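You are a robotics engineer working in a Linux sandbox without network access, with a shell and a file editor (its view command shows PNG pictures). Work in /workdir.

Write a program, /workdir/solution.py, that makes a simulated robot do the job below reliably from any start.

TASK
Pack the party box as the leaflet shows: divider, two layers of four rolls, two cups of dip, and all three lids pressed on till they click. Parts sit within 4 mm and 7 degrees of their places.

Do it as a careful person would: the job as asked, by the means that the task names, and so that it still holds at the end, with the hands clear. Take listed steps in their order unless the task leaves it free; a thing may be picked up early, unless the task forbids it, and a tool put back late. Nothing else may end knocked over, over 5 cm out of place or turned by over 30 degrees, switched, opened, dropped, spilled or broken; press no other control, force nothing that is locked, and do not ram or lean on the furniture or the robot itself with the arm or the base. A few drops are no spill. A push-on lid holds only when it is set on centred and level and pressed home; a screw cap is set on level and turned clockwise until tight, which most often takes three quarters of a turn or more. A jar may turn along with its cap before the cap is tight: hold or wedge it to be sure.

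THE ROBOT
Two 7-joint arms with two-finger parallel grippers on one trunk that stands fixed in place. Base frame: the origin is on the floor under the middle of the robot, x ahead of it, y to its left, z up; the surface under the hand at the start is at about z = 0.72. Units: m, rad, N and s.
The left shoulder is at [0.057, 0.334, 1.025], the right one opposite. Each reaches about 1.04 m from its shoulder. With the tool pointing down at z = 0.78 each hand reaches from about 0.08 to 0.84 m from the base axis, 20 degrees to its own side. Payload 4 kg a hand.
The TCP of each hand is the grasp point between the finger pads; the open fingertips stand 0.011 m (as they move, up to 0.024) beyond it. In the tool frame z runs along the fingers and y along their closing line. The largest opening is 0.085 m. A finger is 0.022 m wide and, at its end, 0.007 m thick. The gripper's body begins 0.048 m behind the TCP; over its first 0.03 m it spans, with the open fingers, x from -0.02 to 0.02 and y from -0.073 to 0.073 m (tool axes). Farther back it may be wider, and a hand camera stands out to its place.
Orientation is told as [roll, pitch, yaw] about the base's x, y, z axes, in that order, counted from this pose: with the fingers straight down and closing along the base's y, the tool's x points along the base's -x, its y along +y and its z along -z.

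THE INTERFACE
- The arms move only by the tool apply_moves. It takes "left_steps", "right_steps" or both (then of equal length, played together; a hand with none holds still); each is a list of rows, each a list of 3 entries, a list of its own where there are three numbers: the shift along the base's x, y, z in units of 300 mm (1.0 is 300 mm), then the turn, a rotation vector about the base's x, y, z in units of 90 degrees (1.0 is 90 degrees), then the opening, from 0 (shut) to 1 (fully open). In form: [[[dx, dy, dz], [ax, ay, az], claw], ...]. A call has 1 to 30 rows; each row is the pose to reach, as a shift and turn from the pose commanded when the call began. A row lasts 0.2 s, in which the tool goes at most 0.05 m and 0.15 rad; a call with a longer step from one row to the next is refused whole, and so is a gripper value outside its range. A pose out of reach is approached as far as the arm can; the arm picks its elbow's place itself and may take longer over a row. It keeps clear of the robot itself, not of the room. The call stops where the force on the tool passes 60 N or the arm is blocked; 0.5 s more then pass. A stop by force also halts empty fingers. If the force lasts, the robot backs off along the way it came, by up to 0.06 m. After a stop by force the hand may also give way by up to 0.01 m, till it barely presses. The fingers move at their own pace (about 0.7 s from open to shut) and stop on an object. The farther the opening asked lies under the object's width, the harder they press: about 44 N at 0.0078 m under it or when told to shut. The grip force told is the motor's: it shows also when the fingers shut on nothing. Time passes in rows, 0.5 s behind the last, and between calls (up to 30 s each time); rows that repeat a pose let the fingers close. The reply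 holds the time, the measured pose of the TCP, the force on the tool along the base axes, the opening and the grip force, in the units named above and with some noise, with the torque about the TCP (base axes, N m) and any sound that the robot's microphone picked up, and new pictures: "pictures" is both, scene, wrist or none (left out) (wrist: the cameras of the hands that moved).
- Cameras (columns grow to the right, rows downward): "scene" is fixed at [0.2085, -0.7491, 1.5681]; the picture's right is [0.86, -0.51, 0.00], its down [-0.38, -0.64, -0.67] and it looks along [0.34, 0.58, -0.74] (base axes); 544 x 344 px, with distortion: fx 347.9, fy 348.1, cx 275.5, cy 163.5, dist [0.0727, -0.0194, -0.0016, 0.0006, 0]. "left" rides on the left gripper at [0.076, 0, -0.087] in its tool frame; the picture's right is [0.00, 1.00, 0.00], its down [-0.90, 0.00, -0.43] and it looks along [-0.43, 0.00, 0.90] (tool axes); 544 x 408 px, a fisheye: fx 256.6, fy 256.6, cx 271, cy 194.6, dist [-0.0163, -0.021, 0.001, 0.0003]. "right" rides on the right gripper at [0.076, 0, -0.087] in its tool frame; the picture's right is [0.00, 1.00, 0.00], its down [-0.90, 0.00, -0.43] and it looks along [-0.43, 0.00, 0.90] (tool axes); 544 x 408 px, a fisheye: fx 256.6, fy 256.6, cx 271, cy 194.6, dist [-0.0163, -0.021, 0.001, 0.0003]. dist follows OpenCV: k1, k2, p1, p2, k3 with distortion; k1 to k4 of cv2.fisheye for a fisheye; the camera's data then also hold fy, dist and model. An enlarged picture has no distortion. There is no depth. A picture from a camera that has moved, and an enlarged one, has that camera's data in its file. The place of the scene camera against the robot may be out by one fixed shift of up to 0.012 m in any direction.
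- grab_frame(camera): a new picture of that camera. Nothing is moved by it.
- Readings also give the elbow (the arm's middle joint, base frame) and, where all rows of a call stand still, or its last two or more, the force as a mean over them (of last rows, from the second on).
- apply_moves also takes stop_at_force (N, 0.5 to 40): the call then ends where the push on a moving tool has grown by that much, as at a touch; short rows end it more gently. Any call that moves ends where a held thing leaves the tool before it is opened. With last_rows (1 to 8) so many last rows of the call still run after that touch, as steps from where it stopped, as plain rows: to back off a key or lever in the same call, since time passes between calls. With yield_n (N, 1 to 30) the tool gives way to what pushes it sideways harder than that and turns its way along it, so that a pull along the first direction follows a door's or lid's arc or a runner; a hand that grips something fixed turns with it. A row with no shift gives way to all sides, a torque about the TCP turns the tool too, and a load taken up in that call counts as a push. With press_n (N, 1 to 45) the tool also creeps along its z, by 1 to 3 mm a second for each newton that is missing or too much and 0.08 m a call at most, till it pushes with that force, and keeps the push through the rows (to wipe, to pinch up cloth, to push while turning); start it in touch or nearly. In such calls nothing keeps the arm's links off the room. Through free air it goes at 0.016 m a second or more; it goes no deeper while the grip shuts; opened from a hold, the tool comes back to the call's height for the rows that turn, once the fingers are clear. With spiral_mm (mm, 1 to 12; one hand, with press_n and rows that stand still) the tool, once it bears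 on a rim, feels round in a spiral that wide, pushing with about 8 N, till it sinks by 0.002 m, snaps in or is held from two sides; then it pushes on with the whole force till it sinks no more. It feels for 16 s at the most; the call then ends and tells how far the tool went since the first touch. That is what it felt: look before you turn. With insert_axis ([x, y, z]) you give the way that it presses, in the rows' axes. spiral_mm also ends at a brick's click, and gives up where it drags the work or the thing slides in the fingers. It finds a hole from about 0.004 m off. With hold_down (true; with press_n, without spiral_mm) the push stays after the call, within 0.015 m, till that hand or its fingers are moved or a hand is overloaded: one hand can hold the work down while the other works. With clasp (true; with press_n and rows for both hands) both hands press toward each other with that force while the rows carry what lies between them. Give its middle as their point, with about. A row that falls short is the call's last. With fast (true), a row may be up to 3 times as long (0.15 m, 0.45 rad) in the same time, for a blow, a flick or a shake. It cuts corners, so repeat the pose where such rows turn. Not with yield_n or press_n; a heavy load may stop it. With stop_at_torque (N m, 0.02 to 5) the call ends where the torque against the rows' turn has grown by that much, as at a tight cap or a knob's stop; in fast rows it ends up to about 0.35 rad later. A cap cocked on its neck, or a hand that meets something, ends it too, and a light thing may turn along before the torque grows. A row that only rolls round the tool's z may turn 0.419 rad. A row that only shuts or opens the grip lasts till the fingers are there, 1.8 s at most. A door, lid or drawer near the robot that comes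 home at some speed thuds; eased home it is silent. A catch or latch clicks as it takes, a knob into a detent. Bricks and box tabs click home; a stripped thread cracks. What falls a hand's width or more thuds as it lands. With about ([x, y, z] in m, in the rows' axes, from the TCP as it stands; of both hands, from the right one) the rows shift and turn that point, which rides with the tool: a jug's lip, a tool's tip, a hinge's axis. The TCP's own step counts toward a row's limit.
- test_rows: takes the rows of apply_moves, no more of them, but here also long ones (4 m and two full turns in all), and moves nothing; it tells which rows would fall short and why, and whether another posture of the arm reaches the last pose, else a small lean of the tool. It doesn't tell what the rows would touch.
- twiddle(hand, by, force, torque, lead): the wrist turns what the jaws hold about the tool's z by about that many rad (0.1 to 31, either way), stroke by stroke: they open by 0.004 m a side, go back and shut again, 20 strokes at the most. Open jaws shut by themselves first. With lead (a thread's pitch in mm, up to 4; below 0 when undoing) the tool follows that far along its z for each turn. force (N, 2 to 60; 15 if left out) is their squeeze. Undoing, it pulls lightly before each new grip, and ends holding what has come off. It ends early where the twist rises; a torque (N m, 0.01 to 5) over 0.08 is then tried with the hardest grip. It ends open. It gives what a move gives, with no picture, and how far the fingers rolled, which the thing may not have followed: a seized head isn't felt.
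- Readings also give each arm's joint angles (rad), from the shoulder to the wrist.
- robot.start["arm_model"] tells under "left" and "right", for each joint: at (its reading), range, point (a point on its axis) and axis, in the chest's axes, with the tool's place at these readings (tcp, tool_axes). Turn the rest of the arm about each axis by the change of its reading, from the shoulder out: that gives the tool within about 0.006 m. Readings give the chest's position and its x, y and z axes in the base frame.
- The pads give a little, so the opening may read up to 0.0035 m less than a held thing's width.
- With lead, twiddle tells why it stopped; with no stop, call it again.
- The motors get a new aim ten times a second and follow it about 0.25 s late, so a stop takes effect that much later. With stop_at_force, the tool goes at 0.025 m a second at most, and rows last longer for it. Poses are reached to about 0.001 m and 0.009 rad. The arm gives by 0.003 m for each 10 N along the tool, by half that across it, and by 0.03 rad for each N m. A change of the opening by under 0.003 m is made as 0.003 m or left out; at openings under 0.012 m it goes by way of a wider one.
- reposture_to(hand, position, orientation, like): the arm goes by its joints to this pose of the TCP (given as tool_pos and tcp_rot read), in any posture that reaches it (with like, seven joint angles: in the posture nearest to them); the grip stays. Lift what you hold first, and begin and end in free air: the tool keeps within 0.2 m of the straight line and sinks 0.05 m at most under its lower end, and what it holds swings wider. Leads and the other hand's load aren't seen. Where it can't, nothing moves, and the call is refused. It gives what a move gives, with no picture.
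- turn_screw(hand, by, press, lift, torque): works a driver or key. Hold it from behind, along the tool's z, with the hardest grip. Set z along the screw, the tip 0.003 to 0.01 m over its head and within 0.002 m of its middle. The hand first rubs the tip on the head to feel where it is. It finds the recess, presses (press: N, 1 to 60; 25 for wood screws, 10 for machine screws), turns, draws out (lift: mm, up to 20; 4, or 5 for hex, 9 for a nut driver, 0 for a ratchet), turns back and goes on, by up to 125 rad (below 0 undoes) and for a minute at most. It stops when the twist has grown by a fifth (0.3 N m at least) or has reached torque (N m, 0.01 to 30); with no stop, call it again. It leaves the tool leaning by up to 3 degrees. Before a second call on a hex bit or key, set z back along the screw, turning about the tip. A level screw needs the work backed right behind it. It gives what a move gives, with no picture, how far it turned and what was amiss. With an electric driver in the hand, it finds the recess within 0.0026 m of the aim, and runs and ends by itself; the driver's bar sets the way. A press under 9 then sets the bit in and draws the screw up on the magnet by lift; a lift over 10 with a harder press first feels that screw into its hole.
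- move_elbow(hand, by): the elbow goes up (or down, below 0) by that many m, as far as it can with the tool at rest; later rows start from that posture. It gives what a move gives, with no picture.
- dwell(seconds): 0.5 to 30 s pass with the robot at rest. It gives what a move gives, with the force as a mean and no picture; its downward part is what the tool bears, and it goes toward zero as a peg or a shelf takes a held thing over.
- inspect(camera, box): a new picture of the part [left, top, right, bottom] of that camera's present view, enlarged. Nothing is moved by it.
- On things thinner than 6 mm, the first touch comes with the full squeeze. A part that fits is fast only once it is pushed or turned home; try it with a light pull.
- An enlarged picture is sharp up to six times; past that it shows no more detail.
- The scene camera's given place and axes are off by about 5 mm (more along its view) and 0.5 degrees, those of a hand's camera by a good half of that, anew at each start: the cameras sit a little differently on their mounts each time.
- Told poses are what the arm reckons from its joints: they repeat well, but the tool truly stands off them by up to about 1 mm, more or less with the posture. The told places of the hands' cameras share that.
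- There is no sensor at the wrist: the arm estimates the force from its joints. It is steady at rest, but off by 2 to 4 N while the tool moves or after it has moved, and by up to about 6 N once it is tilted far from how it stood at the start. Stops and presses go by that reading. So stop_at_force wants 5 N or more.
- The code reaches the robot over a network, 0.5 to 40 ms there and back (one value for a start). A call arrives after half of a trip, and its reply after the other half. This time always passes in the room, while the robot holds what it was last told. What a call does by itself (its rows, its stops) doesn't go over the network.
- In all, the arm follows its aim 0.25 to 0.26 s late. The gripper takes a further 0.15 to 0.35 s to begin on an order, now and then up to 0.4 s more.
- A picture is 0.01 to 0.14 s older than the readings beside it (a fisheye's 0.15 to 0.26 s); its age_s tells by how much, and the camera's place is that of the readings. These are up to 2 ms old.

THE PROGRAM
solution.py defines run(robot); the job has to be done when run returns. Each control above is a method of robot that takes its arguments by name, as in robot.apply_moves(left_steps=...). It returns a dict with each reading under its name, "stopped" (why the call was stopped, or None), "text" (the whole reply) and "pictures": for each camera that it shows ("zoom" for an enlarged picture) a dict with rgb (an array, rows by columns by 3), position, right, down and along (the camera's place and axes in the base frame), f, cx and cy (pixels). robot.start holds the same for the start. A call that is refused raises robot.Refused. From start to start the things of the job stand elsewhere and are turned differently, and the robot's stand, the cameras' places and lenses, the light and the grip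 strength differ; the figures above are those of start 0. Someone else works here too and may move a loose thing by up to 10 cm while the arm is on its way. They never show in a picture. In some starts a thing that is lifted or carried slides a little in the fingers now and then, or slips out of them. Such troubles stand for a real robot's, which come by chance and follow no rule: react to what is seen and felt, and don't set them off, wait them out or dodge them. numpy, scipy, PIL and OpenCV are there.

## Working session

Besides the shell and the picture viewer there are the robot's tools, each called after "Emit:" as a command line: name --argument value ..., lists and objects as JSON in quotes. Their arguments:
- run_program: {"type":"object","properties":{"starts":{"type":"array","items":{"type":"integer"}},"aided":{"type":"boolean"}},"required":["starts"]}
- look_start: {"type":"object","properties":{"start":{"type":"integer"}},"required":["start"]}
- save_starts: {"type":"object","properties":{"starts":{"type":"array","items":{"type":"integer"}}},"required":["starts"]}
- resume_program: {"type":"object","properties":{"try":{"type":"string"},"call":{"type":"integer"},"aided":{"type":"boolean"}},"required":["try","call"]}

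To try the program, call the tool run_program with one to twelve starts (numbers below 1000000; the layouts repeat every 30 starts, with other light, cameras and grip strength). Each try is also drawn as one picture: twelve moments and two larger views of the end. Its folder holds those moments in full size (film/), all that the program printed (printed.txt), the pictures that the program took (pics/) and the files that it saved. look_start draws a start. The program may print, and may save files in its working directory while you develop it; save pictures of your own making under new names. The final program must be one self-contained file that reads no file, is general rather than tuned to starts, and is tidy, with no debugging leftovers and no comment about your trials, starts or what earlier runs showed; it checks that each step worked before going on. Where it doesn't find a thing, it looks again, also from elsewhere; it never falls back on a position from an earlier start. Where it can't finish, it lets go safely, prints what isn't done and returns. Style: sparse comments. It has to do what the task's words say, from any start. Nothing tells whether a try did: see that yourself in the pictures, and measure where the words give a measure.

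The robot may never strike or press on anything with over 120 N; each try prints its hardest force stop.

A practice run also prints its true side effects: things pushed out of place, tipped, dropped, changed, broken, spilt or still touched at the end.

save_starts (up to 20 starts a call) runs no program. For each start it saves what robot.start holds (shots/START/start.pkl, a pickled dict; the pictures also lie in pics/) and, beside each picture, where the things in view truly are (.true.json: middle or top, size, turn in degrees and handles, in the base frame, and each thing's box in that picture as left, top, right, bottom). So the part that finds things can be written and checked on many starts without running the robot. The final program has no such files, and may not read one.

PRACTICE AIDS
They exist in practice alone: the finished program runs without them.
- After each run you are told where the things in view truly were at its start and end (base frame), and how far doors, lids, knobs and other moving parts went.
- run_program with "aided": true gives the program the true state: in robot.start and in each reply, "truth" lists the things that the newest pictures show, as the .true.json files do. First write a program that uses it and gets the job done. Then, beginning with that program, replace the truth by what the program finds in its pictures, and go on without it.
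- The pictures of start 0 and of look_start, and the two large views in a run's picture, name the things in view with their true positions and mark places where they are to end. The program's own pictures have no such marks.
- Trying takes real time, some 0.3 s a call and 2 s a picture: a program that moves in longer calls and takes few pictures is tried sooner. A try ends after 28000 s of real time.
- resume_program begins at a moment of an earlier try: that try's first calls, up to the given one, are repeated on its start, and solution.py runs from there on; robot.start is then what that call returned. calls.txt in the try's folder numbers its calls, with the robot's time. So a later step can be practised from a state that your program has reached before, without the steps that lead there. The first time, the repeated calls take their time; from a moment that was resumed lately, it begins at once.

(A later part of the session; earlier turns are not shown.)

Emit:
run_program --starts '[0,3,7,22]' --aided true

```text
start 0: the program ran to its end; ended at 284 s after 186 calls; force stops 0; side effects: none; picture: runs/036_start0/film.png
truly, at the start (base frame, m): party box middle [0.577, -0.145, 0.751], turned -84.0 degrees; divider middle [0.505, -0.537, 0.751], turned -90.0 degrees; fluted liner middle [0.668, -0.345, 0.737], turned -90.0 degrees; fried party roll middle [0.667, 0.275, 0.734], turned 0.0 degrees; fried party roll middle [0.667, 0.22, 0.734], turned 0.0 degrees; fried party roll middle [0.667, 0.165, 0.734], turned 0.0 degrees; fried party roll middle [0.667, 0.11, 0.734], turned 0.0 degrees; fluted liner middle [0.668, -0.495, 0.737], turned -90.0 degrees; fried party roll middle [0.56, 0.275, 0.734], turned 0.0 degrees; fried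 party roll middle [0.56, 0.22, 0.734], turned 0.0 degrees; fried party roll middle [0.56, 0.165, 0.734], turned 0.0 degrees; fried party roll middle [0.56, 0.11, 0.734], turned 0.0 degrees; dip cup middle [0.468, 0.269, 0.742], turned -90.0 degrees; dip cup middle [0.468, 0.196, 0.742], turned -90.0 degrees; cup lid middle [0.468, 0.123, 0.728], turned -90.0 degrees; cup lid middle [0.468, 0.05, 0.728], turned -90.0 degrees
truly, at the end (base frame, m): party box middle [0.579, -0.145, 0.751], turned -83.0 degrees; divider middle [0.583, -0.179, 0.751], turned -83.0 degrees; fluted liner middle [0.575, -0.11, 0.737], turned -83.0 degrees; fried party roll middle [0.667, 0.275, 0.734], turned 0.0 degrees; fried party roll middle [0.667, 0.22, 0.734], turned 0.0 degrees; fried party roll middle [0.667, 0.165, 0.734], turned 0.0 degrees; fried party roll middle [0.667, 0.11, 0.734], turned 0.0 degrees; fluted liner middle [0.668, -0.495, 0.737], turned -90.0 degrees; fried party roll middle [0.56, 0.275, 0.734], turned 0.0 degrees; fried party roll middle [0.56, 0.22, 0.734], turned 0.0 degrees; fried party roll middle [0.56, 0.165, 0.734], turned 0.0 degrees; fried party roll middle [0.56, 0.11, 0.734], turned 0.0 degrees; dip cup middle [0.468, 0.269, 0.742], turned -90.0 degrees; dip cup middle [0.468, 0.196, 0.742], turned -90.0 degrees; cup lid middle [0.468, 0.123, 0.728], turned -90.0 degrees; cup lid middle [0.468, 0.05, 0.728], turned -90.0 degrees
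Stopped: the roll could not be put in its place. Not done: roll 1 of layer 1, roll 2 of layer 1, roll 3 of layer 1, roll 4 of layer 1, liner 2, roll 1 of layer 2, roll 2 of layer 2, roll 3 of layer 2, roll 4 of layer 2, cup 1, cup 2, cup lid 1, cup lid 2, box lid

start 3: the program ran to its end; ended at 282 s after 200 calls; force stops 0; side effects: none; picture: runs/036_start3/film.png
truly, at the start (base frame, m): party box middle [0.385, -0.13, 0.751], turned -90.0 degrees; divider middle [0.307, -0.529, 0.751], turned -88.0 degrees; fluted liner middle [0.464, -0.332, 0.737], turned -88.0 degrees; fried party roll middle [0.458, 0.274, 0.734], turned 1.0 degrees; fried party roll middle [0.459, 0.219, 0.734], turned 1.0 degrees; fried party roll middle [0.46, 0.164, 0.734], turned 1.0 degrees; fried party roll middle [0.461, 0.109, 0.734], turned 1.0 degrees; fluted liner middle [0.469, -0.482, 0.737], turned -88.0 degrees; fried party roll middle [0.351, 0.273, 0.734], turned 1.0 degrees; fried party roll middle [0.352, 0.218, 0.734], turned 1.0 degrees; fried party roll middle [0.353, 0.163, 0.734], turned 1.0 degrees; fried party roll middle [0.354, 0.108, 0.734], turned 1.0 degrees; dip cup middle [0.259, 0.266, 0.742], turned -89.0 degrees; dip cup middle [0.26, 0.193, 0.742], turned -89.0 degrees; cup lid middle [0.261, 0.12, 0.728], turned -89.0 degrees; cup lid middle [0.262, 0.047, 0.728], turned -89.0 degrees
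truly, at the end (base frame, m): party box middle [0.386, -0.13, 0.751], turned -90.0 degrees; divider middle [0.386, -0.165, 0.751], turned -90.0 degrees; fluted liner middle [0.386, -0.098, 0.737], turned -90.0 degrees; fried party roll middle [0.458, 0.274, 0.734], turned 1.0 degrees; fried party roll middle [0.387, -0.144, 0.736], turned 2.0 degrees; fried party roll middle [0.46, 0.164, 0.734], turned 1.0 degrees; fried party roll middle [0.461, 0.109, 0.734], turned 1.0 degrees; fluted liner middle [0.469, -0.482, 0.737], turned -88.0 degrees; fried party roll middle [0.351, 0.273, 0.734], turned 1.0 degrees; fried party roll middle [0.352, 0.218, 0.734], turned 1.0 degrees; fried party roll middle [0.353, 0.163, 0.734], turned 1.0 degrees; fried party roll middle [0.354, 0.108, 0.734], turned 1.0 degrees; dip cup middle [0.259, 0.266, 0.742], turned -89.0 degrees; dip cup middle [0.26, 0.193, 0.742], turned -89.0 degrees; cup lid middle [0.261, 0.12, 0.728], turned -89.0 degrees; cup lid middle [0.262, 0.047, 0.728], turned -89.0 degrees
Stopped: the roll could not be put in its place. Not done: roll 2 of layer 1, roll 3 of layer 1, roll 4 of layer 1, liner 2, roll 1 of layer 2, roll 2 of layer 2, roll 3 of layer 2, roll 4 of layer 2, cup 1, cup 2, cup lid 1, cup lid 2, box lid

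start 7: the program ran to its end; ended at 205 s after 141 calls; force stops 0; side effects: none; picture: runs/036_start7/film.png
truly, at the start (base frame, m): party box middle [0.517, -0.081, 0.751], turned -86.0 degrees; divider middle [0.455, -0.487, 0.751], turned -90.0 degrees; fluted liner middle [0.618, -0.295, 0.737], turned -90.0 degrees; fried party roll middle [0.621, 0.332, 0.734], turned 1.0 degrees; fried party roll middle [0.622, 0.277, 0.734], turned 1.0 degrees; fried party roll middle [0.623, 0.222, 0.734], turned 1.0 degrees; fried party roll middle [0.625, 0.167, 0.734], turned 1.0 degrees; fluted liner middle [0.618, -0.445, 0.737], turned -90.0 degrees; fried party roll middle [0.514, 0.33, 0.734], turned 1.0 degrees; fried party roll middle [0.515, 0.275, 0.734], turned 1.0 degrees; fried party roll middle [0.516, 0.22, 0.734], turned 1.0 degrees; fried party roll middle [0.518, 0.165, 0.734], turned 1.0 degrees; dip cup middle [0.422, 0.322, 0.742], turned -89.0 degrees; dip cup middle [0.424, 0.249, 0.742], turned -89.0 degrees; cup lid middle [0.425, 0.176, 0.728], turned -89.0 degrees; cup lid middle [0.427, 0.103, 0.728], turned -89.0 degrees
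truly, at the end (base frame, m): party box middle [0.517, -0.081, 0.751], turned -86.0 degrees; divider middle [0.519, -0.116, 0.751], turned -86.0 degrees; fluted liner middle [0.513, -0.046, 0.737], turned -86.0 degrees; fried party roll middle [0.621, 0.332, 0.734], turned 1.0 degrees; fried party roll middle [0.622, 0.277, 0.734], turned 1.0 degrees; fried party roll middle [0.623, 0.222, 0.734], turned 1.0 degrees; fried party roll middle [0.625, 0.167, 0.734], turned 1.0 degrees; fluted liner middle [0.618, -0.445, 0.737], turned -90.0 degrees; fried party roll middle [0.514, 0.33, 0.734], turned 1.0 degrees; fried party roll middle [0.515, 0.275, 0.734], turned 1.0 degrees; fried party roll middle [0.516, 0.22, 0.734], turned 1.0 degrees; fried party roll middle [0.518, 0.165, 0.734], turned 1.0 degrees; dip cup middle [0.422, 0.322, 0.742], turned -89.0 degrees; dip cup middle [0.424, 0.249, 0.742], turned -89.0 degrees; cup lid middle [0.425, 0.176, 0.728], turned -89.0 degrees; cup lid middle [0.427, 0.103, 0.728], turned -89.0 degrees
Stopped: the roll could not be put in its place. Not done: roll 1 of layer 1, roll 2 of layer 1, roll 3 of layer 1, roll 4 of layer 1, liner 2, roll 1 of layer 2, roll 2 of layer 2, roll 3 of layer 2, roll 4 of layer 2, cup 1, cup 2, cup lid 1, cup lid 2, box lid

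start 22: the program ran to its end; ended at 279 s after 212 calls; force stops 0; side effects: none; picture: runs/036_start22/film.png
truly, at the start (base frame, m): party box middle [0.559, -0.242, 0.751], turned -97.0 degrees; divider middle [0.505, -0.637, 0.751], turned -90.0 degrees; fluted liner middle [0.668, -0.445, 0.737], turned -90.0 degrees; fried party roll middle [0.657, 0.175, 0.734], turned 1.0 degrees; fried party roll middle [0.658, 0.12, 0.734], turned 1.0 degrees; fried party roll middle [0.66, 0.065, 0.734], turned 1.0 degrees; fried party roll middle [0.661, 0.01, 0.734], turned 1.0 degrees; fluted liner middle [0.668, -0.595, 0.737], turned -90.0 degrees; fried party roll middle [0.55, 0.172, 0.734], turned 1.0 degrees; fried party roll middle [0.551, 0.117, 0.734], turned 1.0 degrees; fried party roll middle [0.553, 0.062, 0.734], turned 1.0 degrees; fried party roll middle [0.554, 0.007, 0.734], turned 1.0 degrees; dip cup middle [0.458, 0.164, 0.742], turned -89.0 degrees; dip cup middle [0.46, 0.091, 0.742], turned -89.0 degrees; cup lid middle [0.462, 0.018, 0.728], turned -89.0 degrees; cup lid middle [0.463, -0.055, 0.728], turned -89.0 degrees
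truly, at the end (base frame, m): party box middle [0.561, -0.243, 0.751], turned -97.0 degrees; divider middle [0.556, -0.278, 0.751], turned -97.0 degrees; fluted liner middle [0.564, -0.209, 0.737], turned -97.0 degrees; fried party roll middle [0.657, 0.175, 0.734], turned 1.0 degrees; fried party roll middle [0.658, 0.12, 0.734], turned 1.0 degrees; fried party roll middle [0.66, 0.065, 0.734], turned 1.0 degrees; fried party roll middle [0.661, 0.01, 0.734], turned 1.0 degrees; fluted liner middle [0.668, -0.595, 0.737], turned -90.0 degrees; fried party roll middle [0.55, 0.172, 0.734], turned 1.0 degrees; fried party roll middle [0.551, 0.117, 0.734], turned 1.0 degrees; fried party roll middle [0.553, 0.062, 0.734], turned 1.0 degrees; fried party roll middle [0.554, 0.007, 0.734], turned 1.0 degrees; dip cup middle [0.458, 0.164, 0.742], turned -89.0 degrees; dip cup middle [0.46, 0.091, 0.742], turned -89.0 degrees; cup lid middle [0.462, 0.018, 0.728], turned -89.0 degrees; cup lid middle [0.463, -0.055, 0.728], turned -89.0 degrees
Stopped: the roll could not be put in its place. Not done: roll 1 of layer 1, roll 2 of layer 1, roll 3 of layer 1, roll 4 of layer 1, liner 2, roll 1 of layer 2, roll 2 of layer 2, roll 3 of layer 2, roll 4 of layer 2, cup 1, cup 2, cup lid 1, cup lid 2, box lid
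```

```bash
cd /workdir; sed -n '1,$p' runs/036_start3/log.txt | cut -c1-130 | head -60; sed -n '/roll 1 of/,$p' runs/036_start7/log.txt | cut -c1-130 | head -12
```

```text
000 == finding the box 0.0
001 sighted box 1 [[382.9 -129.2 779.1 a89.6 s1.00]]
007 mount right [-1.   0.1 -2.5] [ 0.09  0.16 -0.33] [384.2 -130.1 782.0 a89.9 s1.00] [1. 1. 1. 1. 1. 1.]
007 ribs [[90, 90, 90, 90, 90, 90], [-6, -6, -9, -4, -5, -8]]
013 mount left [ 1.7 -0.9  6.2] [0.4  0.16 0.04] [384.2 -130.4 782.0 a90.1 s0.99] [1.   1.   1.   1.   1.   0.82]
013 ribs [[90, 90, 90, 90, 90, 90], [1, -12, -7, -4, -6, -6]]
013 == divider 42.0
013 sighted divider 0 []
015 sighted divider 1 [[305.1 -529.2 778.0 a2.0 s0.89]]
017   top -0.3
017 near divider [305.2 -528.8 778.0 a181.6 s1.00] [-0.5  0.   0. ] pitch 0
017 grip 0.0027 25.2
019 lowered -2.1 [ 2.1 -0.7  2.2] False
021   try 0.0 0.0 761.4 in
021 STOP stopped in row 13 (right hand): the force on the tool changed by as much as was asked; the commanded pose now 
021 lowered 3.4 [-1.3 -2.   1. ] True
022 CHECK divider [-35.2   0.5  -4. ] [0.  0.  0.1] 0.82 true (-35 -0 -31 a0 t0)
022 == liner 1 113.7
022 sighted liner 2 [[466.7 -481.2 750.8 a1.6 s0.85], [462.9 -330.9 748.4 a1.4 s0.82]]
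023 search liner 0.19 [463.0 -332.3 748.4 a1.5 s0.53] [[463.0 -332.3 750.9 a1.5 s0.97], [467.1 -482.5 750.7 a1.6 s0.89]]
024   top 1.1
024 near liner [463.3 -332.7 750.0 a181.5 s0.70] [ 0.3 -0.4 -0.9] pitch 0
024 grip 0.0027 24.9
024 STOP stopped in row 4 (right hand): the held thing left the tool; the commanded pose is now the measured one
024 SLIP liner [ 0.4624 -0.3329  0.8365] True
026   top 1.0
026 near liner [462.4 -332.4 750.0 a181.2 s0.71] [ 0.3 -0.4  0. ] pitch 0
026 grip 0.0027 24.9
028 STOP stopped in row 21 (right hand): the force on the tool changed by as much as was asked; the commanded pose now 
028 lowered 1.1 [ 1.3 -0.9  2.8] True
029 CHECK liner [ 34.5  -0.3 -31.4] [-0.  -0.  -0.3] 0.97 true (34 0 -45 a0 t0)
029 == roll 1 of layer 1 157.4
029 sighted roll 9 [[457.8 275.5 734.0 a1.1 s1.00], [458.8 220.4 734.0 a0.6 s0.89], [322.8 -534.0 734.0 a0.4 s0.87], [351.3 108.4 
030 search roll 0.19 [352.5 107.2 734.0 a0.4 s0.76] [[460.5 164.2 734.0 a0.1 s1.00], [350.3 274.3 734.0 a0.0 s0.98], [461.2 109.7 
031   top 1.7
031 near roll [351.5 107.0 734.0 a180.4 s0.67] [-1.  -0.4  0. ] pitch 0
031 SLIP roll [0.3524 0.1079 0.7836] False
032 search roll 0.19 [352.4 107.2 734.0 a180.5 s0.69] [[460.3 164.0 734.0 a0.0 s1.00], [350.2 274.4 734.0 a0.1 s0.94], [461.0 108.
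033 search roll 0.19 [459.1 108.8 734.0 a180.3 s0.72] [[457.1 275.7 734.0 a0.1 s0.93], [457.9 219.6 734.0 a0.1 s0.91], [351.5 107.
034 search roll 0.19 [458.5 164.1 734.0 a180.4 s0.74] [[457.3 274.8 734.0 a0.1 s0.87], [349.4 273.7 734.0 a0.3 s0.83], [457.9 219.
035 search roll 0.19 [457.8 218.7 734.0 a180.4 s0.76] [[351.7 107.5 734.0 a-0.0 s0.88], [350.1 217.5 734.0 a0.2 s0.83], [457.1 274
036   top 0.9
036 near roll [457.2 218.6 734.0 a180.3 s0.76] [-0.6 -0.1  0. ] pitch 0
036 grip 0.0204 0.3
038   box [0.42 0.04] -0.02 0.65
039 CHECK roll [-13.2  -0.2 -46. ] [0.  0.  1.8] 1.0 true (-14 -1 -46 a2 t72)
039 == roll 2 of layer 1 198.3
041 sighted roll 7 [[457.7 275.5 734.0 a1.4 s0.91], [460.2 109.6 734.0 a0.5 s0.87], [459.5 164.9 734.0 a0.7 s0.85], [350.2 163.5 7
042 search roll 0.19 [352.5 107.1 734.0 a0.5 s0.67] [[460.5 164.1 734.0 a0.1 s1.00], [350.4 274.4 734.0 a-0.0 s0.94], [461.2 109.8
043 search roll 0.19 [350.6 217.3 734.0 a0.7 s0.69] [[458.8 274.4 734.0 a0.1 s1.00], [350.1 273.0 734.0 a0.2 s0.89], [352.0 106.3 
044 search roll 0.19 [350.0 272.3 734.0 a0.4 s0.72] [[458.8 273.6 734.0 a0.1 s0.89], [352.2 105.6 734.0 a0.7 s0.81], [460.4 162.2 
046   top 0.9
046 near roll [456.6 273.5 734.0 a180.4 s0.69] [-0.4 -0.4  0. ] pitch 2
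046 SLIP roll [0.4563 0.2741 0.7838] False
047 search roll 0.19 [456.6 273.4 734.0 a180.6 s0.78] [[348.8 272.2 734.0 a0.5 s0.96], [349.7 216.9 734.0 a0.6 s0.93], [350.9 159.
048   top 1.3
048 near roll [455.9 273.3 734.0 a180.6 s0.67] [-0.7 -0.1  0. ] pitch 0
048 SLIP roll [0.4561 0.2737 0.7835] False
049 search roll 0.19 [456.5 273.5 734.0 a180.7 s0.81] [[348.7 272.1 734.0 a0.6 s1.00], [350.2 214.9 734.0 a4.3 s1.00], [350.6 161.
050   top 1.1
027 == roll 1 of layer 1 149.4
027 sighted roll 10 [[622.1 277.9 734.0 a2.0 s1.00], [623.3 222.6 734.0 a0.9 s1.00], [624.3 167.5 734.0 a1.0 s1.00], [620.9 333.2 
028 search roll 0.19 [516.1 164.0 734.0 a0.9 s0.81] [[512.3 331.7 734.0 a0.6 s1.00], [513.5 275.5 734.0 a0.6 s0.94], [623.7 222.2 
029   top 1.2
029 near roll [515.4 163.7 734.0 a180.9 s0.69] [-0.7 -0.3  0. ] pitch 0
029 SLIP roll [0.5158 0.1638 0.7831] False
030 search roll 0.19 [516.1 164.2 734.0 a181.0 s0.80] [[512.3 331.7 734.0 a0.5 s1.00], [623.7 222.0 734.0 a0.1 s1.00], [513.6 275.
031   top 1.5
031 near roll [515.2 163.8 734.0 a180.8 s0.67] [-0.8 -0.5  0. ] pitch 0
031 SLIP roll [0.5156 0.1647 0.7836] False
032 search roll 0.19 [515.9 164.0 734.0 a181.0 s0.80] [[513.4 275.5 734.0 a0.6 s1.00], [512.1 331.5 734.0 a0.6 s0.98], [623.3 224.
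033   top 1.5
```

```bash
cd /workdir; cat dev/src/1core.py dev/src/2fit.py dev/src/3shapes.py
```

```text
"""Packs the party box in the leaflet's order, measuring everything with the hand cameras."""
import cv2
import numpy as np
from scipy.fft import fft2, ifft2
from scipy.ndimage import gaussian_filter, gaussian_filter1d, map_coordinates, maximum_filter
from scipy.optimize import least_squares
from scipy.spatial.transform import Rotation as Rot

MM = 0.001
DEG = np.pi / 180
X, Y, Z = np.eye(3)

TABLE = 0.72
FLOOR = TABLE + 4 * MM
RIM = TABLE + 62 * MM

FULL = 85.3 * MM
WRIST = 0.309
REACH = 0.72
CAMERA = np.array([0.076, 0, -0.087])
DOWN = Rot.from_euler('y', np.pi)


class Trouble(Exception):
    """The job cannot go on."""


class Slip(Exception):
    """The part is no longer in the hand."""


def unit(v):
    return v / np.linalg.norm(v, axis=-1, keepdims=True)


def heading(angle):
    return np.array([np.cos(angle), np.sin(angle), 0])


def wrap(angle, period=np.pi):
    return (angle + period / 2) % period - period / 2


def level(point, z):
    return np.array([point[0], point[1], z])


def apart(a, b):
    return np.hypot(a[0] - b[0], a[1] - b[1])


def tips(opening):
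    """How far the fingertips stand beyond the TCP."""
    return np.sqrt(0.0575 ** 2 - (0.037 - (FULL - opening) / 2) ** 2) - 0.033


def turned(yaw, lean=(0, 0, 0)):
    return Rot.from_rotvec(lean) * Rot.from_rotvec(yaw * Z)


def handy(yaw):
    """This yaw or its opposite, whichever keeps the hand's camera off the robot's side."""
    return 160 * DEG + wrap(yaw - 160 * DEG)


class Pose:
    """Place of a thing: position, yaw, and a lean about the base's x and y."""

    def __init__(self, at, yaw=0.0, lean=(0.0, 0.0, 0.0), score=0.0):
        self.at, self.yaw, self.lean, self.score = np.array(at, float), yaw, np.array(lean, float), score
        self.rot = turned(yaw, lean)
        self.tilt = np.linalg.norm(lean)

    @classmethod
    def of(cls, at, rot):
        up = rot.apply(Z)
        axis = np.cross(Z, up)
        lean = axis * np.arccos(np.clip(up[2], -1, 1)) / max(np.linalg.norm(axis), 1e-12)
        return cls(at, (Rot.from_rotvec(-lean) * rot).as_rotvec()[2], lean)

    def __call__(self, local):
        return self.at + self.rot.apply(local)

    def local(self, point):
        return self.rot.inv().apply(point - self.at)

    def moved(self, by):
        return Pose(self.at + by, self.yaw, self.lean)


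class View:
    """A picture with its camera, corrected for the way the camera sits on its mount."""

    def __init__(self, picture, arm):
        self.picture = picture
        self.rgb = picture['rgb'].astype(np.float32)
        u, _, vt = np.linalg.svd(np.array([picture['right'], picture['down'], picture['along']]).T)
        self.told_axes = u @ vt
        self.focal = np.array([picture['f'], picture.get('fy', picture['f'])])
        self.centre = np.array([picture['cx'], picture['cy']]) - 0.5
        self.fisheye = picture.get('model') == 'fisheye'
        self.hand, self.opening = Pose.of(arm.pos, arm.rot), arm.width
        self.load = arm.load and (arm.carried(), arm.load.bulk)
        self.mount(arm.mount)

    def mount(self, error):
        self.eye = self.picture['position'] + self.told_axes @ error[:3]
        self.axes = self.told_axes @ Rot.from_rotvec(error[3:]).as_matrix()

    def project(self, points):
        c = (points - self.eye) @ self.axes
        if not self.fisheye:
            return c[..., :2] / np.maximum(c[..., 2:], 1e-6) * self.focal + self.centre
        r = np.maximum(np.linalg.norm(c[..., :2], axis=-1, keepdims=True), 1e-9)
        t = np.arctan2(r, c[..., 2:])
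        return c[..., :2] / r * t * np.polyval(np.r_[self.picture['dist'][::-1], 1], t * t) * self.focal + self.centre

    def pixel(self, points):
        return np.median(np.linalg.norm(points - self.eye, axis=-1)) / self.focal[0]

    def hides(self, frame, blocks, points):
        eye, ray = frame.local(self.eye), (points - self.eye) @ frame.rot.as_matrix() + 1e-9
        hidden = False
        for low, high in blocks:
            a, b = (low - eye) / ray, (high - eye) / ray
            enter, leave = np.minimum(a, b).max(-1), np.maximum(a, b).min(-1)
            hidden = hidden | (enter < leave) & (0 < leave) & (leave < 0.97)
        return hidden

    def sees(self, points):
        """Whether points lie in the picture and not behind the hand or its load."""
        uv = self.project(points)
        rows, cols = self.rgb.shape[:2]
        ok = (uv > 3).all(-1) & (uv[..., 0] < cols - 4) & (uv[..., 1] < rows - 4)
        ok &= unit(points - self.eye) @ self.axes[:, 2] > np.cos(60 * DEG)
        w, t = self.opening / 2, -tips(self.opening)
        blocks = [((-0.038, -0.045, 0.06), (0.04, 0.045, 0.3)), ((-0.02, -0.075, 0.048), (0.02, 0.075, 0.08))]
        for s in (-1, 1):
            blocks += [((-0.0125, s * (w - 0.001), t - 0.001), (0.0125, s * (w + 0.015), t + 0.039)),
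                       ((-0.02, s * min(w + 0.002, 0.02), t + 0.038), (0.02, s * (w + 0.036), 0.05))]
        ok &= ~self.hides(self.hand, blocks, points)
        if self.load:
            pose, (x, y, depth) = self.load
            ok &= ~self.hides(pose, [((-x, -y, -depth), (x, y, 0))], points)
        return ok

    def sample(self, image, points):
        uv = self.project(points)
        return map_coordinates(image, [uv[..., 1], uv[..., 0]], order=1, mode='nearest')

    def colour(self, points):
        """The median shares of red, green and blue at these points."""
        rgb = np.stack([self.sample(self.rgb[..., i], points) for i in range(3)], -1)
        return np.median(rgb / (rgb.sum(-1, keepdims=True) + 15), 0)


PARKS = {side: (np.array([0.48, y, 1.28]), turned(np.pi, -40 * DEG * Y)) for side, y in (('left', 0.36), ('right', -0.5))}


class Arm:
    def __init__(self, robot, side):
        self.robot, self.side, self.reply = robot, side, robot.start
        self.model = robot.start['arm_model'][side]
        self.chest = np.array(robot.start['chest position'])
        self.shoulder = self.chest + self.model['point'][1]
        self.mount = np.zeros(6)
        self.opening = FULL
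        self.load = self.grasp = self.source = None
        self.clicks = 0

    def read(self, name):
        return np.array(self.reply[f'{self.side}_{name}'])

    pos = property(lambda self: self.read('tool_pos'))
    rot = property(lambda self: Rot.from_euler('xyz', self.read('tcp_rot')))
    width = property(lambda self: float(self.read('gripper_width')))
    squeeze = property(lambda self: float(self.read('gripper_force')))

    def tool_at(self, joints):
        p, r = np.array(self.model['tcp']), Rot.from_matrix(np.array(self.model['tool_axes']).T)
        for i in range(6, -1, -1):
            turn = Rot.from_rotvec(np.array(self.model['axis'][i]) * (joints[i] - self.model['at'][i]))
            p, r = self.model['point'][i] + turn.apply(p - self.model['point'][i]), turn * r
        return p + self.chest, r * DOWN.inv()

    def stretch(self, p, r):
        return np.linalg.norm(p + WRIST * r.apply(Z) - self.shoulder)

    def pitch(self, targets):
        """The least turn about the closing line with which the hand reaches all these poses."""
        def excess(angle):
            return max(max(self.stretch(t.at, t.rot * Rot.from_rotvec(angle * Y)) for t in targets) - REACH, 0)
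        return min(np.arange(-24, 25, 2) * DEG, key=lambda angle: 100 * excess(angle) + abs(angle))

    def posture(self, p, r):
        """Goes to a pose with the elbow up and the wrist in the middle of its range."""
        def miss(joints):
            a, b = self.tool_at(joints)
            return np.r_[a - p, 0.3 * (b * r.inv()).as_rotvec(), 0.002 * joints[2]]
        like = least_squares(miss, [0, 0.6, 0, 1.4, 0, 1.1, 0]).x
        self.reply = self.robot.reposture_to(hand=self.side, position=[float(a) for a in p],
                                             orientation=r.as_euler('xyz').tolist(), like=like.tolist())

    def play(self, rows, **options):
        """Plays (shift, turn) rows; tells why they were stopped, if they were."""
        claw = float(np.clip(self.opening / FULL, 0, 1))
        steps = [[(np.asarray(d) / 0.3).tolist(), (np.asarray(t) / (np.pi / 2)).tolist(), claw] for d, t in rows]
        self.reply = self.robot.apply_moves(**{self.side + '_steps': steps}, **options)
        stopped = self.reply['stopped']
        self.clicks += any(word in str(self.reply.get('heard')) for word in ('snap', 'click'))
        log('HEARD', self.reply['heard']) if self.reply.get('heard') else None
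        log('STOP', stopped[:110]) if stopped else None
        if stopped and self.load and 'left the tool' in stopped:
            raise Slip
        return stopped

    def shift(self, by, turn=(0, 0, 0), step=0.035, hold=0, **options):
        by, turn = np.asarray(by, float), np.asarray(turn, float)
        count = int(max(1, np.ceil(np.linalg.norm(by) / step), np.ceil(np.linalg.norm(turn) / 0.14)))
        while count:
            part = min(count, 30 - hold)
            rows = [(by * (i + 1) / count, turn * (i + 1) / count) for i in range(part)]
            by, turn, count = by - rows[-1][0], turn - rows[-1][1], count - part
            stopped = self.play(rows + rows[-1:] * (0 if count else hold), **options)
            if stopped:
                return stopped
        return None

    def go(self, p, r=None, **options):
        if r is None:
            return self.shift(p - self.pos, **options)
        return self.shift(p - self.pos, (r * self.rot.inv()).as_rotvec(), **options)

    def travel(self, p, r, hold=0):
        """Moves in free air: up first, or down last."""
        height = max(self.pos[2], self.clear())
        route = [(level(self.pos, height), self.rot)] if height > self.pos[2] + 3 * MM else []
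        if p[2] < self.clear() - 3 * MM:
            route.append((level(p, self.clear()), r))
        for point, rot in route:
            self.free(point, rot)
        self.free(p, r, hold)

    def free(self, p, r, hold=0):
        stopped = self.go(p, r, hold=hold)
        if stopped:
            raise Trouble(f'the {self.side} arm was stopped: {stopped}')

    def clear(self):
        """The height of the TCP at which the hand and its load pass over everything."""
        below = self.pos[2] - self.carried().at[2] + self.load.height if self.load else 0
        return RIM + max(50 * MM, below + 14 * MM)

    def settle(self, p, r, within=0.5 * MM, pivot=(0, 0, 0)):
        """Homes in on a pose, judged at a pivot of the hand. Tiny steps are ignored by the arm unless it hops."""
        for _ in range(20):
            miss = p + r.apply(pivot) - self.pos - self.rot.apply(pivot)
            twist = (r * self.rot.inv()).as_rotvec()
            leaning = np.hypot(*twist[:2]) > 0.6 * DEG
            if np.hypot(*miss[:2]) < within and abs(miss[2]) < 0.7 * MM and abs(twist[2]) < within * 10 and not leaning:
                return
            step = miss * (1.0 if np.linalg.norm(miss) > MM else 0.4)
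            turn = twist * (0.7 * leaning, 0.7 * leaning, 0.7)
            back = 0.8 * DEG * Z * (abs(twist[2]) >= within * 10)
            self.play([(step + 2 * MM * Z, turn - back), (step, turn)])

    def wait(self, rows=1, **options):
        return self.play([(np.zeros(3), np.zeros(3))] * rows, **options)

    def grip(self, opening):
        self.opening = opening
        self.wait()

    def hold(self, pose):
        self.grasp = self.rot.inv().apply(pose.at - self.pos), self.rot.inv() * pose.rot

    def carried(self):
        return Pose.of(self.pos + self.rot.apply(self.grasp[0]), self.rot * self.grasp[1])

    def hand_for(self, goal):
        """The pose of the hand at which its load is at the goal."""
        r = goal.rot * self.grasp[1].inv()
        return goal.at - r.apply(self.grasp[0]), r

    def let_go(self, opening):
        self.load = None
        self.grip(opening)

    def park(self):
        self.travel(level(self.pos, max(self.pos[2], RIM + 0.15)), self.rot)
        self.travel(*PARKS[self.side])

    def look(self, point, height, yaw=np.pi, ahead=0.03, side=0.0, tilt=0.0):
        """A picture from above a point, leaning as far as the reach demands."""
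        axis = np.cross(Z, unit(level(self.shoulder - point, 0)))
        for lean in np.arange(0, 46, 3) * DEG:
            r = Rot.from_rotvec(axis * lean) * turned(yaw, -tilt * Y)
            p = point + (r * DOWN).apply(np.array([ahead, side, -height]) - CAMERA)
            p[2] = max(p[2], self.clear() - 10 * MM + 0.05 * lean)
            if self.stretch(p, r) < REACH:
                break
        self.travel(p, r, hold=4)
        return self.view()

    def view(self):
        return View(self.robot.grab_frame(camera=self.side)['pictures'][self.side], self)

    def zoom(self, wide, points):
        """An enlarged picture of these points, from the pose at which `wide` was taken."""
        uv = wide.project(points)
        middle, half = (uv.min(0) + uv.max(0)) / 2, max(np.ptp(uv, axis=0).max() / 2, 20)
        size = np.array(wide.rgb.shape[1::-1]) - 1
        box = np.r_[np.clip(middle - half, 0, size - 20), np.clip(middle + half, 20, size)]
        return View(self.robot.inspect(camera=self.side, box=[int(a) for a in box])['pictures']['zoom'], self)


# An outline has a row for each edge point: place, outward and lengthwise direction, and kind.
# The kind is the width of a bright line, or one of these:
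FADES, EITHER = 0.0, -1.0

def line(a, b, outward, width=0.0, step=3 * MM):
    a, b = np.array(a, float), np.array(b, float)
    t = np.linspace(0, 1, max(int(np.linalg.norm(b - a) / step) + 2, 5))[:, None]
    return np.c_[a + t * (b - a), np.tile(np.r_[outward, unit(b - a), width], (len(t), 1))]


def rectangle(length, breadth, z, width=0.0, corner=8 * MM):
    a, b = length / 2, breadth / 2
    sides = [line((corner - a, s * b, z), (a - corner, s * b, z), s * Y, width) for s in (-1, 1)]
    return np.vstack(sides + [line((s * a, corner - b, z), (s * a, b - corner, z), s * X, width) for s in (-1, 1)])


def circle(radius, z, width=0.0, count=72):
    out = np.array([heading(a) for a in np.arange(count) * 2 * np.pi / count])
    return np.c_[radius * out + z * Z, out, np.cross(Z, out), np.full(count, width)]


def bound(rings, eye, pick):
    """The outermost or innermost of several (radius, height) rings, as seen from the eye."""
    circles = np.array([circle(radius, z) for radius, z in rings])
    spans = [(radius * eye[2] - z * (circles[0, :, 3:6] @ eye)) / (eye[2] - z) for radius, z in rings]
    return circles[pick(spans, axis=0), np.arange(circles.shape[1])]


def block(size, eye, step=3 * MM):
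    """The silhouette of a block, as seen from the eye."""
    half = np.array(size) / 2
    centre, edges = -half[2] * Z, []
    for i, along in enumerate(np.eye(3)):
        for signs in ((1, 1), (1, -1), (-1, 1), (-1, -1)):
            corner = np.insert(signs, i, 0)
            if (corner * (eye - centre) > half).sum() == 1:
                middle, run = centre + corner * half, along * max(half[i] - 2 * MM, 0.2 * MM)
                outward = unit(np.cross(along, middle - eye))
                outward *= np.sign(outward @ (middle - centre))
                edges.append(line(middle - run, middle + run, outward, step=min(step, np.linalg.norm(run) / 7)))
    return np.vstack(edges)


def trace(view, image, points, outward, along, widths, reach):
    """How far out each edge is found from where it is expected, and how strong it is."""
    pixel = view.pixel(points)
    d, reach = pixel / 3, max(reach, 1.2 * pixel)
    margin = max(widths.max(), 0) / 2 + 4 * pixel
    offsets = np.arange(-int((reach + margin) / d), int((reach + margin) / d) + 1) * d
    spread = np.linspace(-1.2 * MM, 1.2 * MM, 5)
    grid = (points[:, None, None] + outward[:, None, None] * offsets[:, None, None]
            + along[:, None, None] * spread[:, None])
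    slope = gaussian_filter1d(view.sample(image, grid).mean(2), 2.0, axis=1, order=1) * 3
    near = slope[:, np.abs(offsets) <= reach]
    slope[(widths == EITHER) & (near.max(1) > -near.min(1))] *= -1
    n, k = np.arange(len(points))[:, None], np.arange(len(offsets))
    half = np.where(widths > 0, np.maximum(np.round(widths / 2 / d), 3), 0).astype(int)[:, None]
    falls = np.maximum(-slope[n, np.clip(k + half, 0, k[-1])], 0)
    rises = np.maximum(slope[n, np.clip(k - half, 0, k[-1])], 0)
    strength = np.where(half > 0, np.sqrt(rises * falls), falls) * (np.abs(offsets) <= reach)
    best = strength.argmax(1)[:, None]

    def peak(curve, near):
        window = np.clip(near + np.arange(-2, 3), 1, k[-1] - 1)
        i = np.take_along_axis(window, curve[n, window].argmax(1)[:, None], 1)
        a, b, c = curve[n, i - 1], curve[n, i], curve[n, i + 1]
        return (offsets[i] + d * np.clip((a - c) / np.minimum(2 * (a - 2 * b + c), -1e-9), -1, 1))[:, 0]

    outer = peak(-slope, best + half)
    return np.where(widths > 0, (outer + peak(slope, best - half)) / 2, outer), strength[n, best][:, 0]


def fit(views, shape, pose, free='xya', reaches=(4, 2, 1.2, 0.8), mount=None):
    """Moves an outline onto the edges in the views; a given camera mount is refined in place with it.

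    `free` names what may change, in the thing's own axes: x, y, z, a (yaw), r (roll), p (pitch).
    The pose's score is the share of its visible edges that were met.
    """
    index = [i for i, name in enumerate('xyzrpa') if name in free]
    images = [shape.tone(view.rgb) for view in views]

    def posed(x):
        change = np.zeros(6)
        change[index] = x[:len(index)]
        shift, turn = turned(pose.yaw).apply(change.reshape(2, 3))
        if mount is not None:
            mount[:] = x[len(index):]
            for view in views:
                view.mount(mount)
        return Pose(pose.at + shift, pose.yaw + turn[2], pose.lean + level(turn, 0))

    for reach in reaches:
        found, expected = [], 0
        for view, image in zip(views, images):
            edges = shape.outline(pose.local(view.eye))
            edges = edges[view.sees(pose(edges[:, :3]))]
            expected += len(edges)
            if len(edges) < 8:
                continue
            points, outward, along = pose(edges[:, :3]), pose.rot.apply(edges[:, 3:6]), pose.rot.apply(edges[:, 6:9])
            offset, strength = trace(view, image, points, outward, along, edges[:, 9], reach * MM)
            points = points + outward * offset[:, None]
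            uv = view.project(points)
            normal = (view.project(points + along * MM) - uv)[:, ::-1] * (1, -1)
            normal /= ((view.project(points + outward * MM) - uv) * normal).sum(1, keepdims=True) + 1e-9
            normal /= shape.slack + shape.blur * view.pixel(points) / MM
            keep = strength > shape.contrast
            found.append((view, edges[keep, :3], uv[keep], normal[keep]))
        if sum(len(f[1]) for f in found) < 12:
            return pose.moved(0)

        def misses(x):
            trial = posed(x)
            gaps = [((view.project(trial(p)) - uv) * normal).sum(1) for view, p, uv, normal in found]
            return np.concatenate(gaps + [0.08 * (x - start) / MM])

        start = np.r_[np.zeros(len(index)), mount if mount is not None else []]
        result = least_squares(misses, start, loss='cauchy', f_scale=max(0.5, reach / 3), x_scale=MM, max_nfev=25)
        pose = posed(result.x)
    pose.score = (np.abs(result.fun[:-len(start)]) < 1).sum() / expected
    pose.misses = result.fun[:-len(start)]
    return pose


def search(view, shape, centre, radius, count):
    """Likely places of a shape that lies level near `centre`, by matching edge directions on a map of the view."""
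    step = 1.5 * MM
    n = cv2.getOptimalDFTSize(int(2 * (radius + shape.size) / step))
    ticks = (np.arange(n) - n // 2) * step
    edges = shape.outline(10 * Z)
    plane = edges[:, 2].max()
    edges = edges[edges[:, 2] > plane - 2 * MM]
    grid = centre + np.stack([*np.meshgrid(ticks, ticks, indexing='ij'), np.full((n, n), plane)], -1)
    image = view.sample(shape.tone(view.rgb), grid).astype(np.float32)
    gx, gy = np.gradient(cv2.GaussianBlur(image, None, 0.7))
    field = (gx + 1j * gy) ** 2 / (gx ** 2 + gy ** 2 + shape.faint ** 2) * view.sees(grid)
    spectrum = fft2((gaussian_filter(field.real, 1.0) + 1j * gaussian_filter(field.imag, 1.0)).astype(np.complex64))
    yaws = np.arange(0, np.pi, 2.5 * DEG) if 'a' in shape.free else [0.0]
    maps = []
    for yaw in yaws:
        place, outward = ((edges[:, i] + 1j * edges[:, i + 1]) * np.exp(1j * yaw) for i in (0, 3))
        kernel = np.zeros((n, n), np.complex64)
        np.add.at(kernel, tuple(np.round(a / step).astype(int) for a in (place.real, place.imag)), outward ** 2)
        maps.append(ifft2(spectrum * np.conj(fft2(kernel))).real / len(edges))
    match, which = np.max(maps, 0), np.argmax(maps, 0)
    match[np.linalg.norm(grid - centre, axis=-1) > radius] = 0
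    peaks = np.argwhere((match == maximum_filter(match, 9)) & (match > 0.12))
    peaks = sorted(map(tuple, peaks), key=lambda at: -match[at])[:count]
    return [Pose(grid[at] - plane * Z, yaws[which[at]]) for at in peaks]


def detect(view, shape, centre, radius, count=10):
    """All such things near `centre`, the best fit first. Large ones also show their height."""
    free = shape.free + 'z' * (shape.size > 0.08)
    found = [fit([view], shape, guess, free, (4, 2, 1.2)) for guess in search(view, shape, centre, radius, count)]
    kept = []
    for pose in sorted(found, key=lambda pose: -pose.score):
        alone = all(apart(pose.at, other.at) > shape.spacing for other in kept)
        if alone and abs(pose.at[2] - centre[2]) < 15 * MM and shape.is_at(view, pose):
            kept.append(pose)
    return kept


def paleness(rgb):
    return rgb[..., 1:].mean(-1)


def yellowness(rgb):
    return rgb[..., 1] - rgb[..., 2]


def yellow_share(rgb):
    return 200 * yellowness(rgb) / (rgb[..., 1] + rgb[..., 2] + 20)


def blueness(rgb):
    return rgb[..., 2] - rgb[..., 0]


class Shape:
    """A kind of thing. Its origin is the middle of its top, and the fingers close along its y."""
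    tone = staticmethod(paleness)
    contrast, faint, sure = 2.0, 4.0, 0.6
    slack, blur, spacing = 0.25, 0.4, 45 * MM
    free, loose = 'xya', 'xyzarp'

    @classmethod
    def is_at(cls, view, pose):
        points = pose(cls.outline(pose.local(view.eye))[:, :3])
        return pose.score > cls.sure and view.sees(points).mean() > 0.3 and cls.tinted(view, pose)

    @staticmethod
    def tinted(view, pose):
        return True


class Box(Shape):
    """Its x points to the rolls' end."""
    name, height, size = 'box', 58 * MM, 0.125
    spacing, slot, ribs = 0.11, -35 * MM, -14 * MM

    @staticmethod
    def outline(eye):
        return rectangle(203.2 * MM, 123.2 * MM, 0, 2 * MM)

    @classmethod
    def ribbed(cls, view, pose):
        """How much the ribs of the divider's slot stand out where this pose would have them."""
        points = pose([(cls.slot + u * MM, s * v * MM, cls.ribs) for s in (-1, 1) for v in (55.5, 57, 58.5)
                       for u in (-7, -3, 0, 3, 7)])
        tones = view.sample(paleness(view.rgb), points).reshape(-1, 5)
        lines = np.minimum(tones[:, 1] - tones[:, 0], tones[:, 3] - tones[:, 4])
        return np.clip(lines, -15, 15) @ view.sees(points).reshape(-1, 5).all(1)


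class Divider(Shape):
    name, height, size, bulk = 'divider', 54 * MM, 0.065, (0.059, 0.002, 0.054)
    tone, contrast, faint, blur, sure, loose = staticmethod(yellowness), 2.5, 6.0, 1.0, 0.75, 'xya'
    depth, width, openings = 12 * MM, 3 * MM, (30, 10, 0)

    @staticmethod
    def outline(eye):
        return block((118 * MM, 3 * MM, 54 * MM), eye)


class HeldDivider(Divider):
    """The fingers shade it and hide its middle."""
    tone = staticmethod(yellow_share)

    @staticmethod
    def outline(eye):
        edges = block((118 * MM, 3 * MM, 54 * MM), eye, 1.5 * MM)
        return edges[(edges[:, 0] < -20 * MM) | (edges[:, 0] > 45 * MM)]


class Liner(Shape):
    name, height, size, bulk = 'liner', 26 * MM, 0.09, (0.057, 0.0635, 0.026)
    contrast, spacing = 0.8, 0.11
    depth, width, openings = 10 * MM, 3 * MM, (25, 10, 0)

    @staticmethod
    def outline(eye):
        walls = [((-54, y, 0), (54, y, 0), Y) for y in (-62, 0, 62)]
        ribs = [((-42, y, -14), (42, y, -14), Y) for y in (-31, 31)]
        bars = [((x, s * 6, -14), (x, s * 54, -14), X) for x in (-47.5, 47.5) for s in (-1, 1)]
        return np.vstack([line(np.array(a) * MM, np.array(b) * MM, out, 3 * MM) for a, b, out in walls + ribs + bars])


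class Roll(Shape):
    """Its origin is its middle. The jaws close to less than a millimetre under its width, or they would crush it."""
    name, height, size, bulk = 'roll', 10 * MM, 0.05, (0.042, 0.011, 0.01)
    radius, straight = 8.55 * MM, 33.8 * MM
    tone, contrast, faint, sure, loose = staticmethod(yellowness), 1.5, 5.0, 0.75, 'xya'
    slack, blur, spacing = 0.7, 0.6, 18 * MM
    depth, width, openings = 4.5 * MM, 20.2 * MM, (34, 26, 20.15)

    @classmethod
    def outline(cls, eye):
        toward, edges = unit(eye * (0, 1, 1)), []
        near, across = min(cls.radius / np.hypot(eye[1], eye[2]), 1), np.cross(X, toward)
        for s in (-1, 1):
            out = near * toward + s * np.sqrt(1 - near ** 2) * across
            edges.append(line(out * cls.radius - 30 * MM * X, out * cls.radius + 30 * MM * X, out, step=4 * MM))
            ray = unit(eye - s * cls.straight * X)
            end = unit(s * X - s * ray[0] * ray)
            for angle in np.linspace(-45, 45, 10) * DEG:
                out = end * np.cos(angle) + across * np.sin(angle)
                edges.append(np.r_[s * cls.straight * X + out * cls.radius, out, np.cross(ray, out), FADES][None])
        return np.vstack(edges)


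class Cup(Shape):
    name, height, size, bulk, radius = 'cup', 36 * MM, 0.03, (0.023, 0.023, 0.036), 25.75 * MM
    blur, free, loose = 0.9, 'xy', 'xyz'
    depth, width, openings = 4 * MM, 50 * MM, (64, 54, 46)

    @classmethod
    def outline(cls, eye):
        rim = bound([(cls.radius, 0), (cls.radius, -3.8 * MM)], eye, np.argmax)
        dip = bound([(24.55 * MM, 0), (23.9 * MM, -7.3 * MM)], eye, np.argmin)
        dip[:, 3:6] *= -1
        return np.vstack([rim, dip])

    @staticmethod
    def tinted(view, pose):
        return view.colour(pose(circle(14 * MM, -7 * MM)[:, :3]))[0] > 0.42


class HeldCup(Cup):
    """A cup gives a little in the grip."""

    @classmethod
    def outline(cls, eye):
        edges = Cup.outline(eye)
        edges[:, 1] *= 0.98
        return edges


class CupLid(Shape):
    name, height, size, bulk, radius = 'cup lid', 9 * MM, 0.03, (0.026, 0.026, 0.009), 28.2 * MM
    contrast, free, loose = 0.7, 'xy', 'xyzrp'
    depth, width, openings = 4.5 * MM, 56 * MM, (64, 59, 53.5)

    @classmethod
    def outline(cls, eye):
        skirt = circle(cls.radius, -cls.height, EITHER)
        shown = ((eye - skirt[:, :3]) * skirt[:, 3:6]).sum(1) > 0
        return np.vstack([circle(cls.radius, 0, EITHER), skirt[shown]])

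    @staticmethod
    def tinted(view, pose):
        return np.ptp(view.colour(pose(circle(12 * MM, 0)[:, :3]))) < 0.12


IN_HAND = {Divider: HeldDivider, Cup: HeldCup}


class BoxLid(Shape):
    """Its top is that of its blue handle."""
    name, height, size, bulk = 'box lid', 25 * MM, 0.125, (0.028, 0.007, 0.016)
    contrast, spacing, loose = 1.2, 0.11, 'xyza'
    depth, width, openings = 10 * MM, 14 * MM, (36, 18, 0)

    @staticmethod
    def outline(eye):
        return rectangle(211 * MM, 131 * MM, -23.3 * MM, 2.4 * MM, 12 * MM)

    @staticmethod
    def tinted(view, pose):
        red, _, blue = view.colour(pose(line(-20 * MM * X, 20 * MM * X, Y)[:, :3]))
        return blue > 1.6 * red
```

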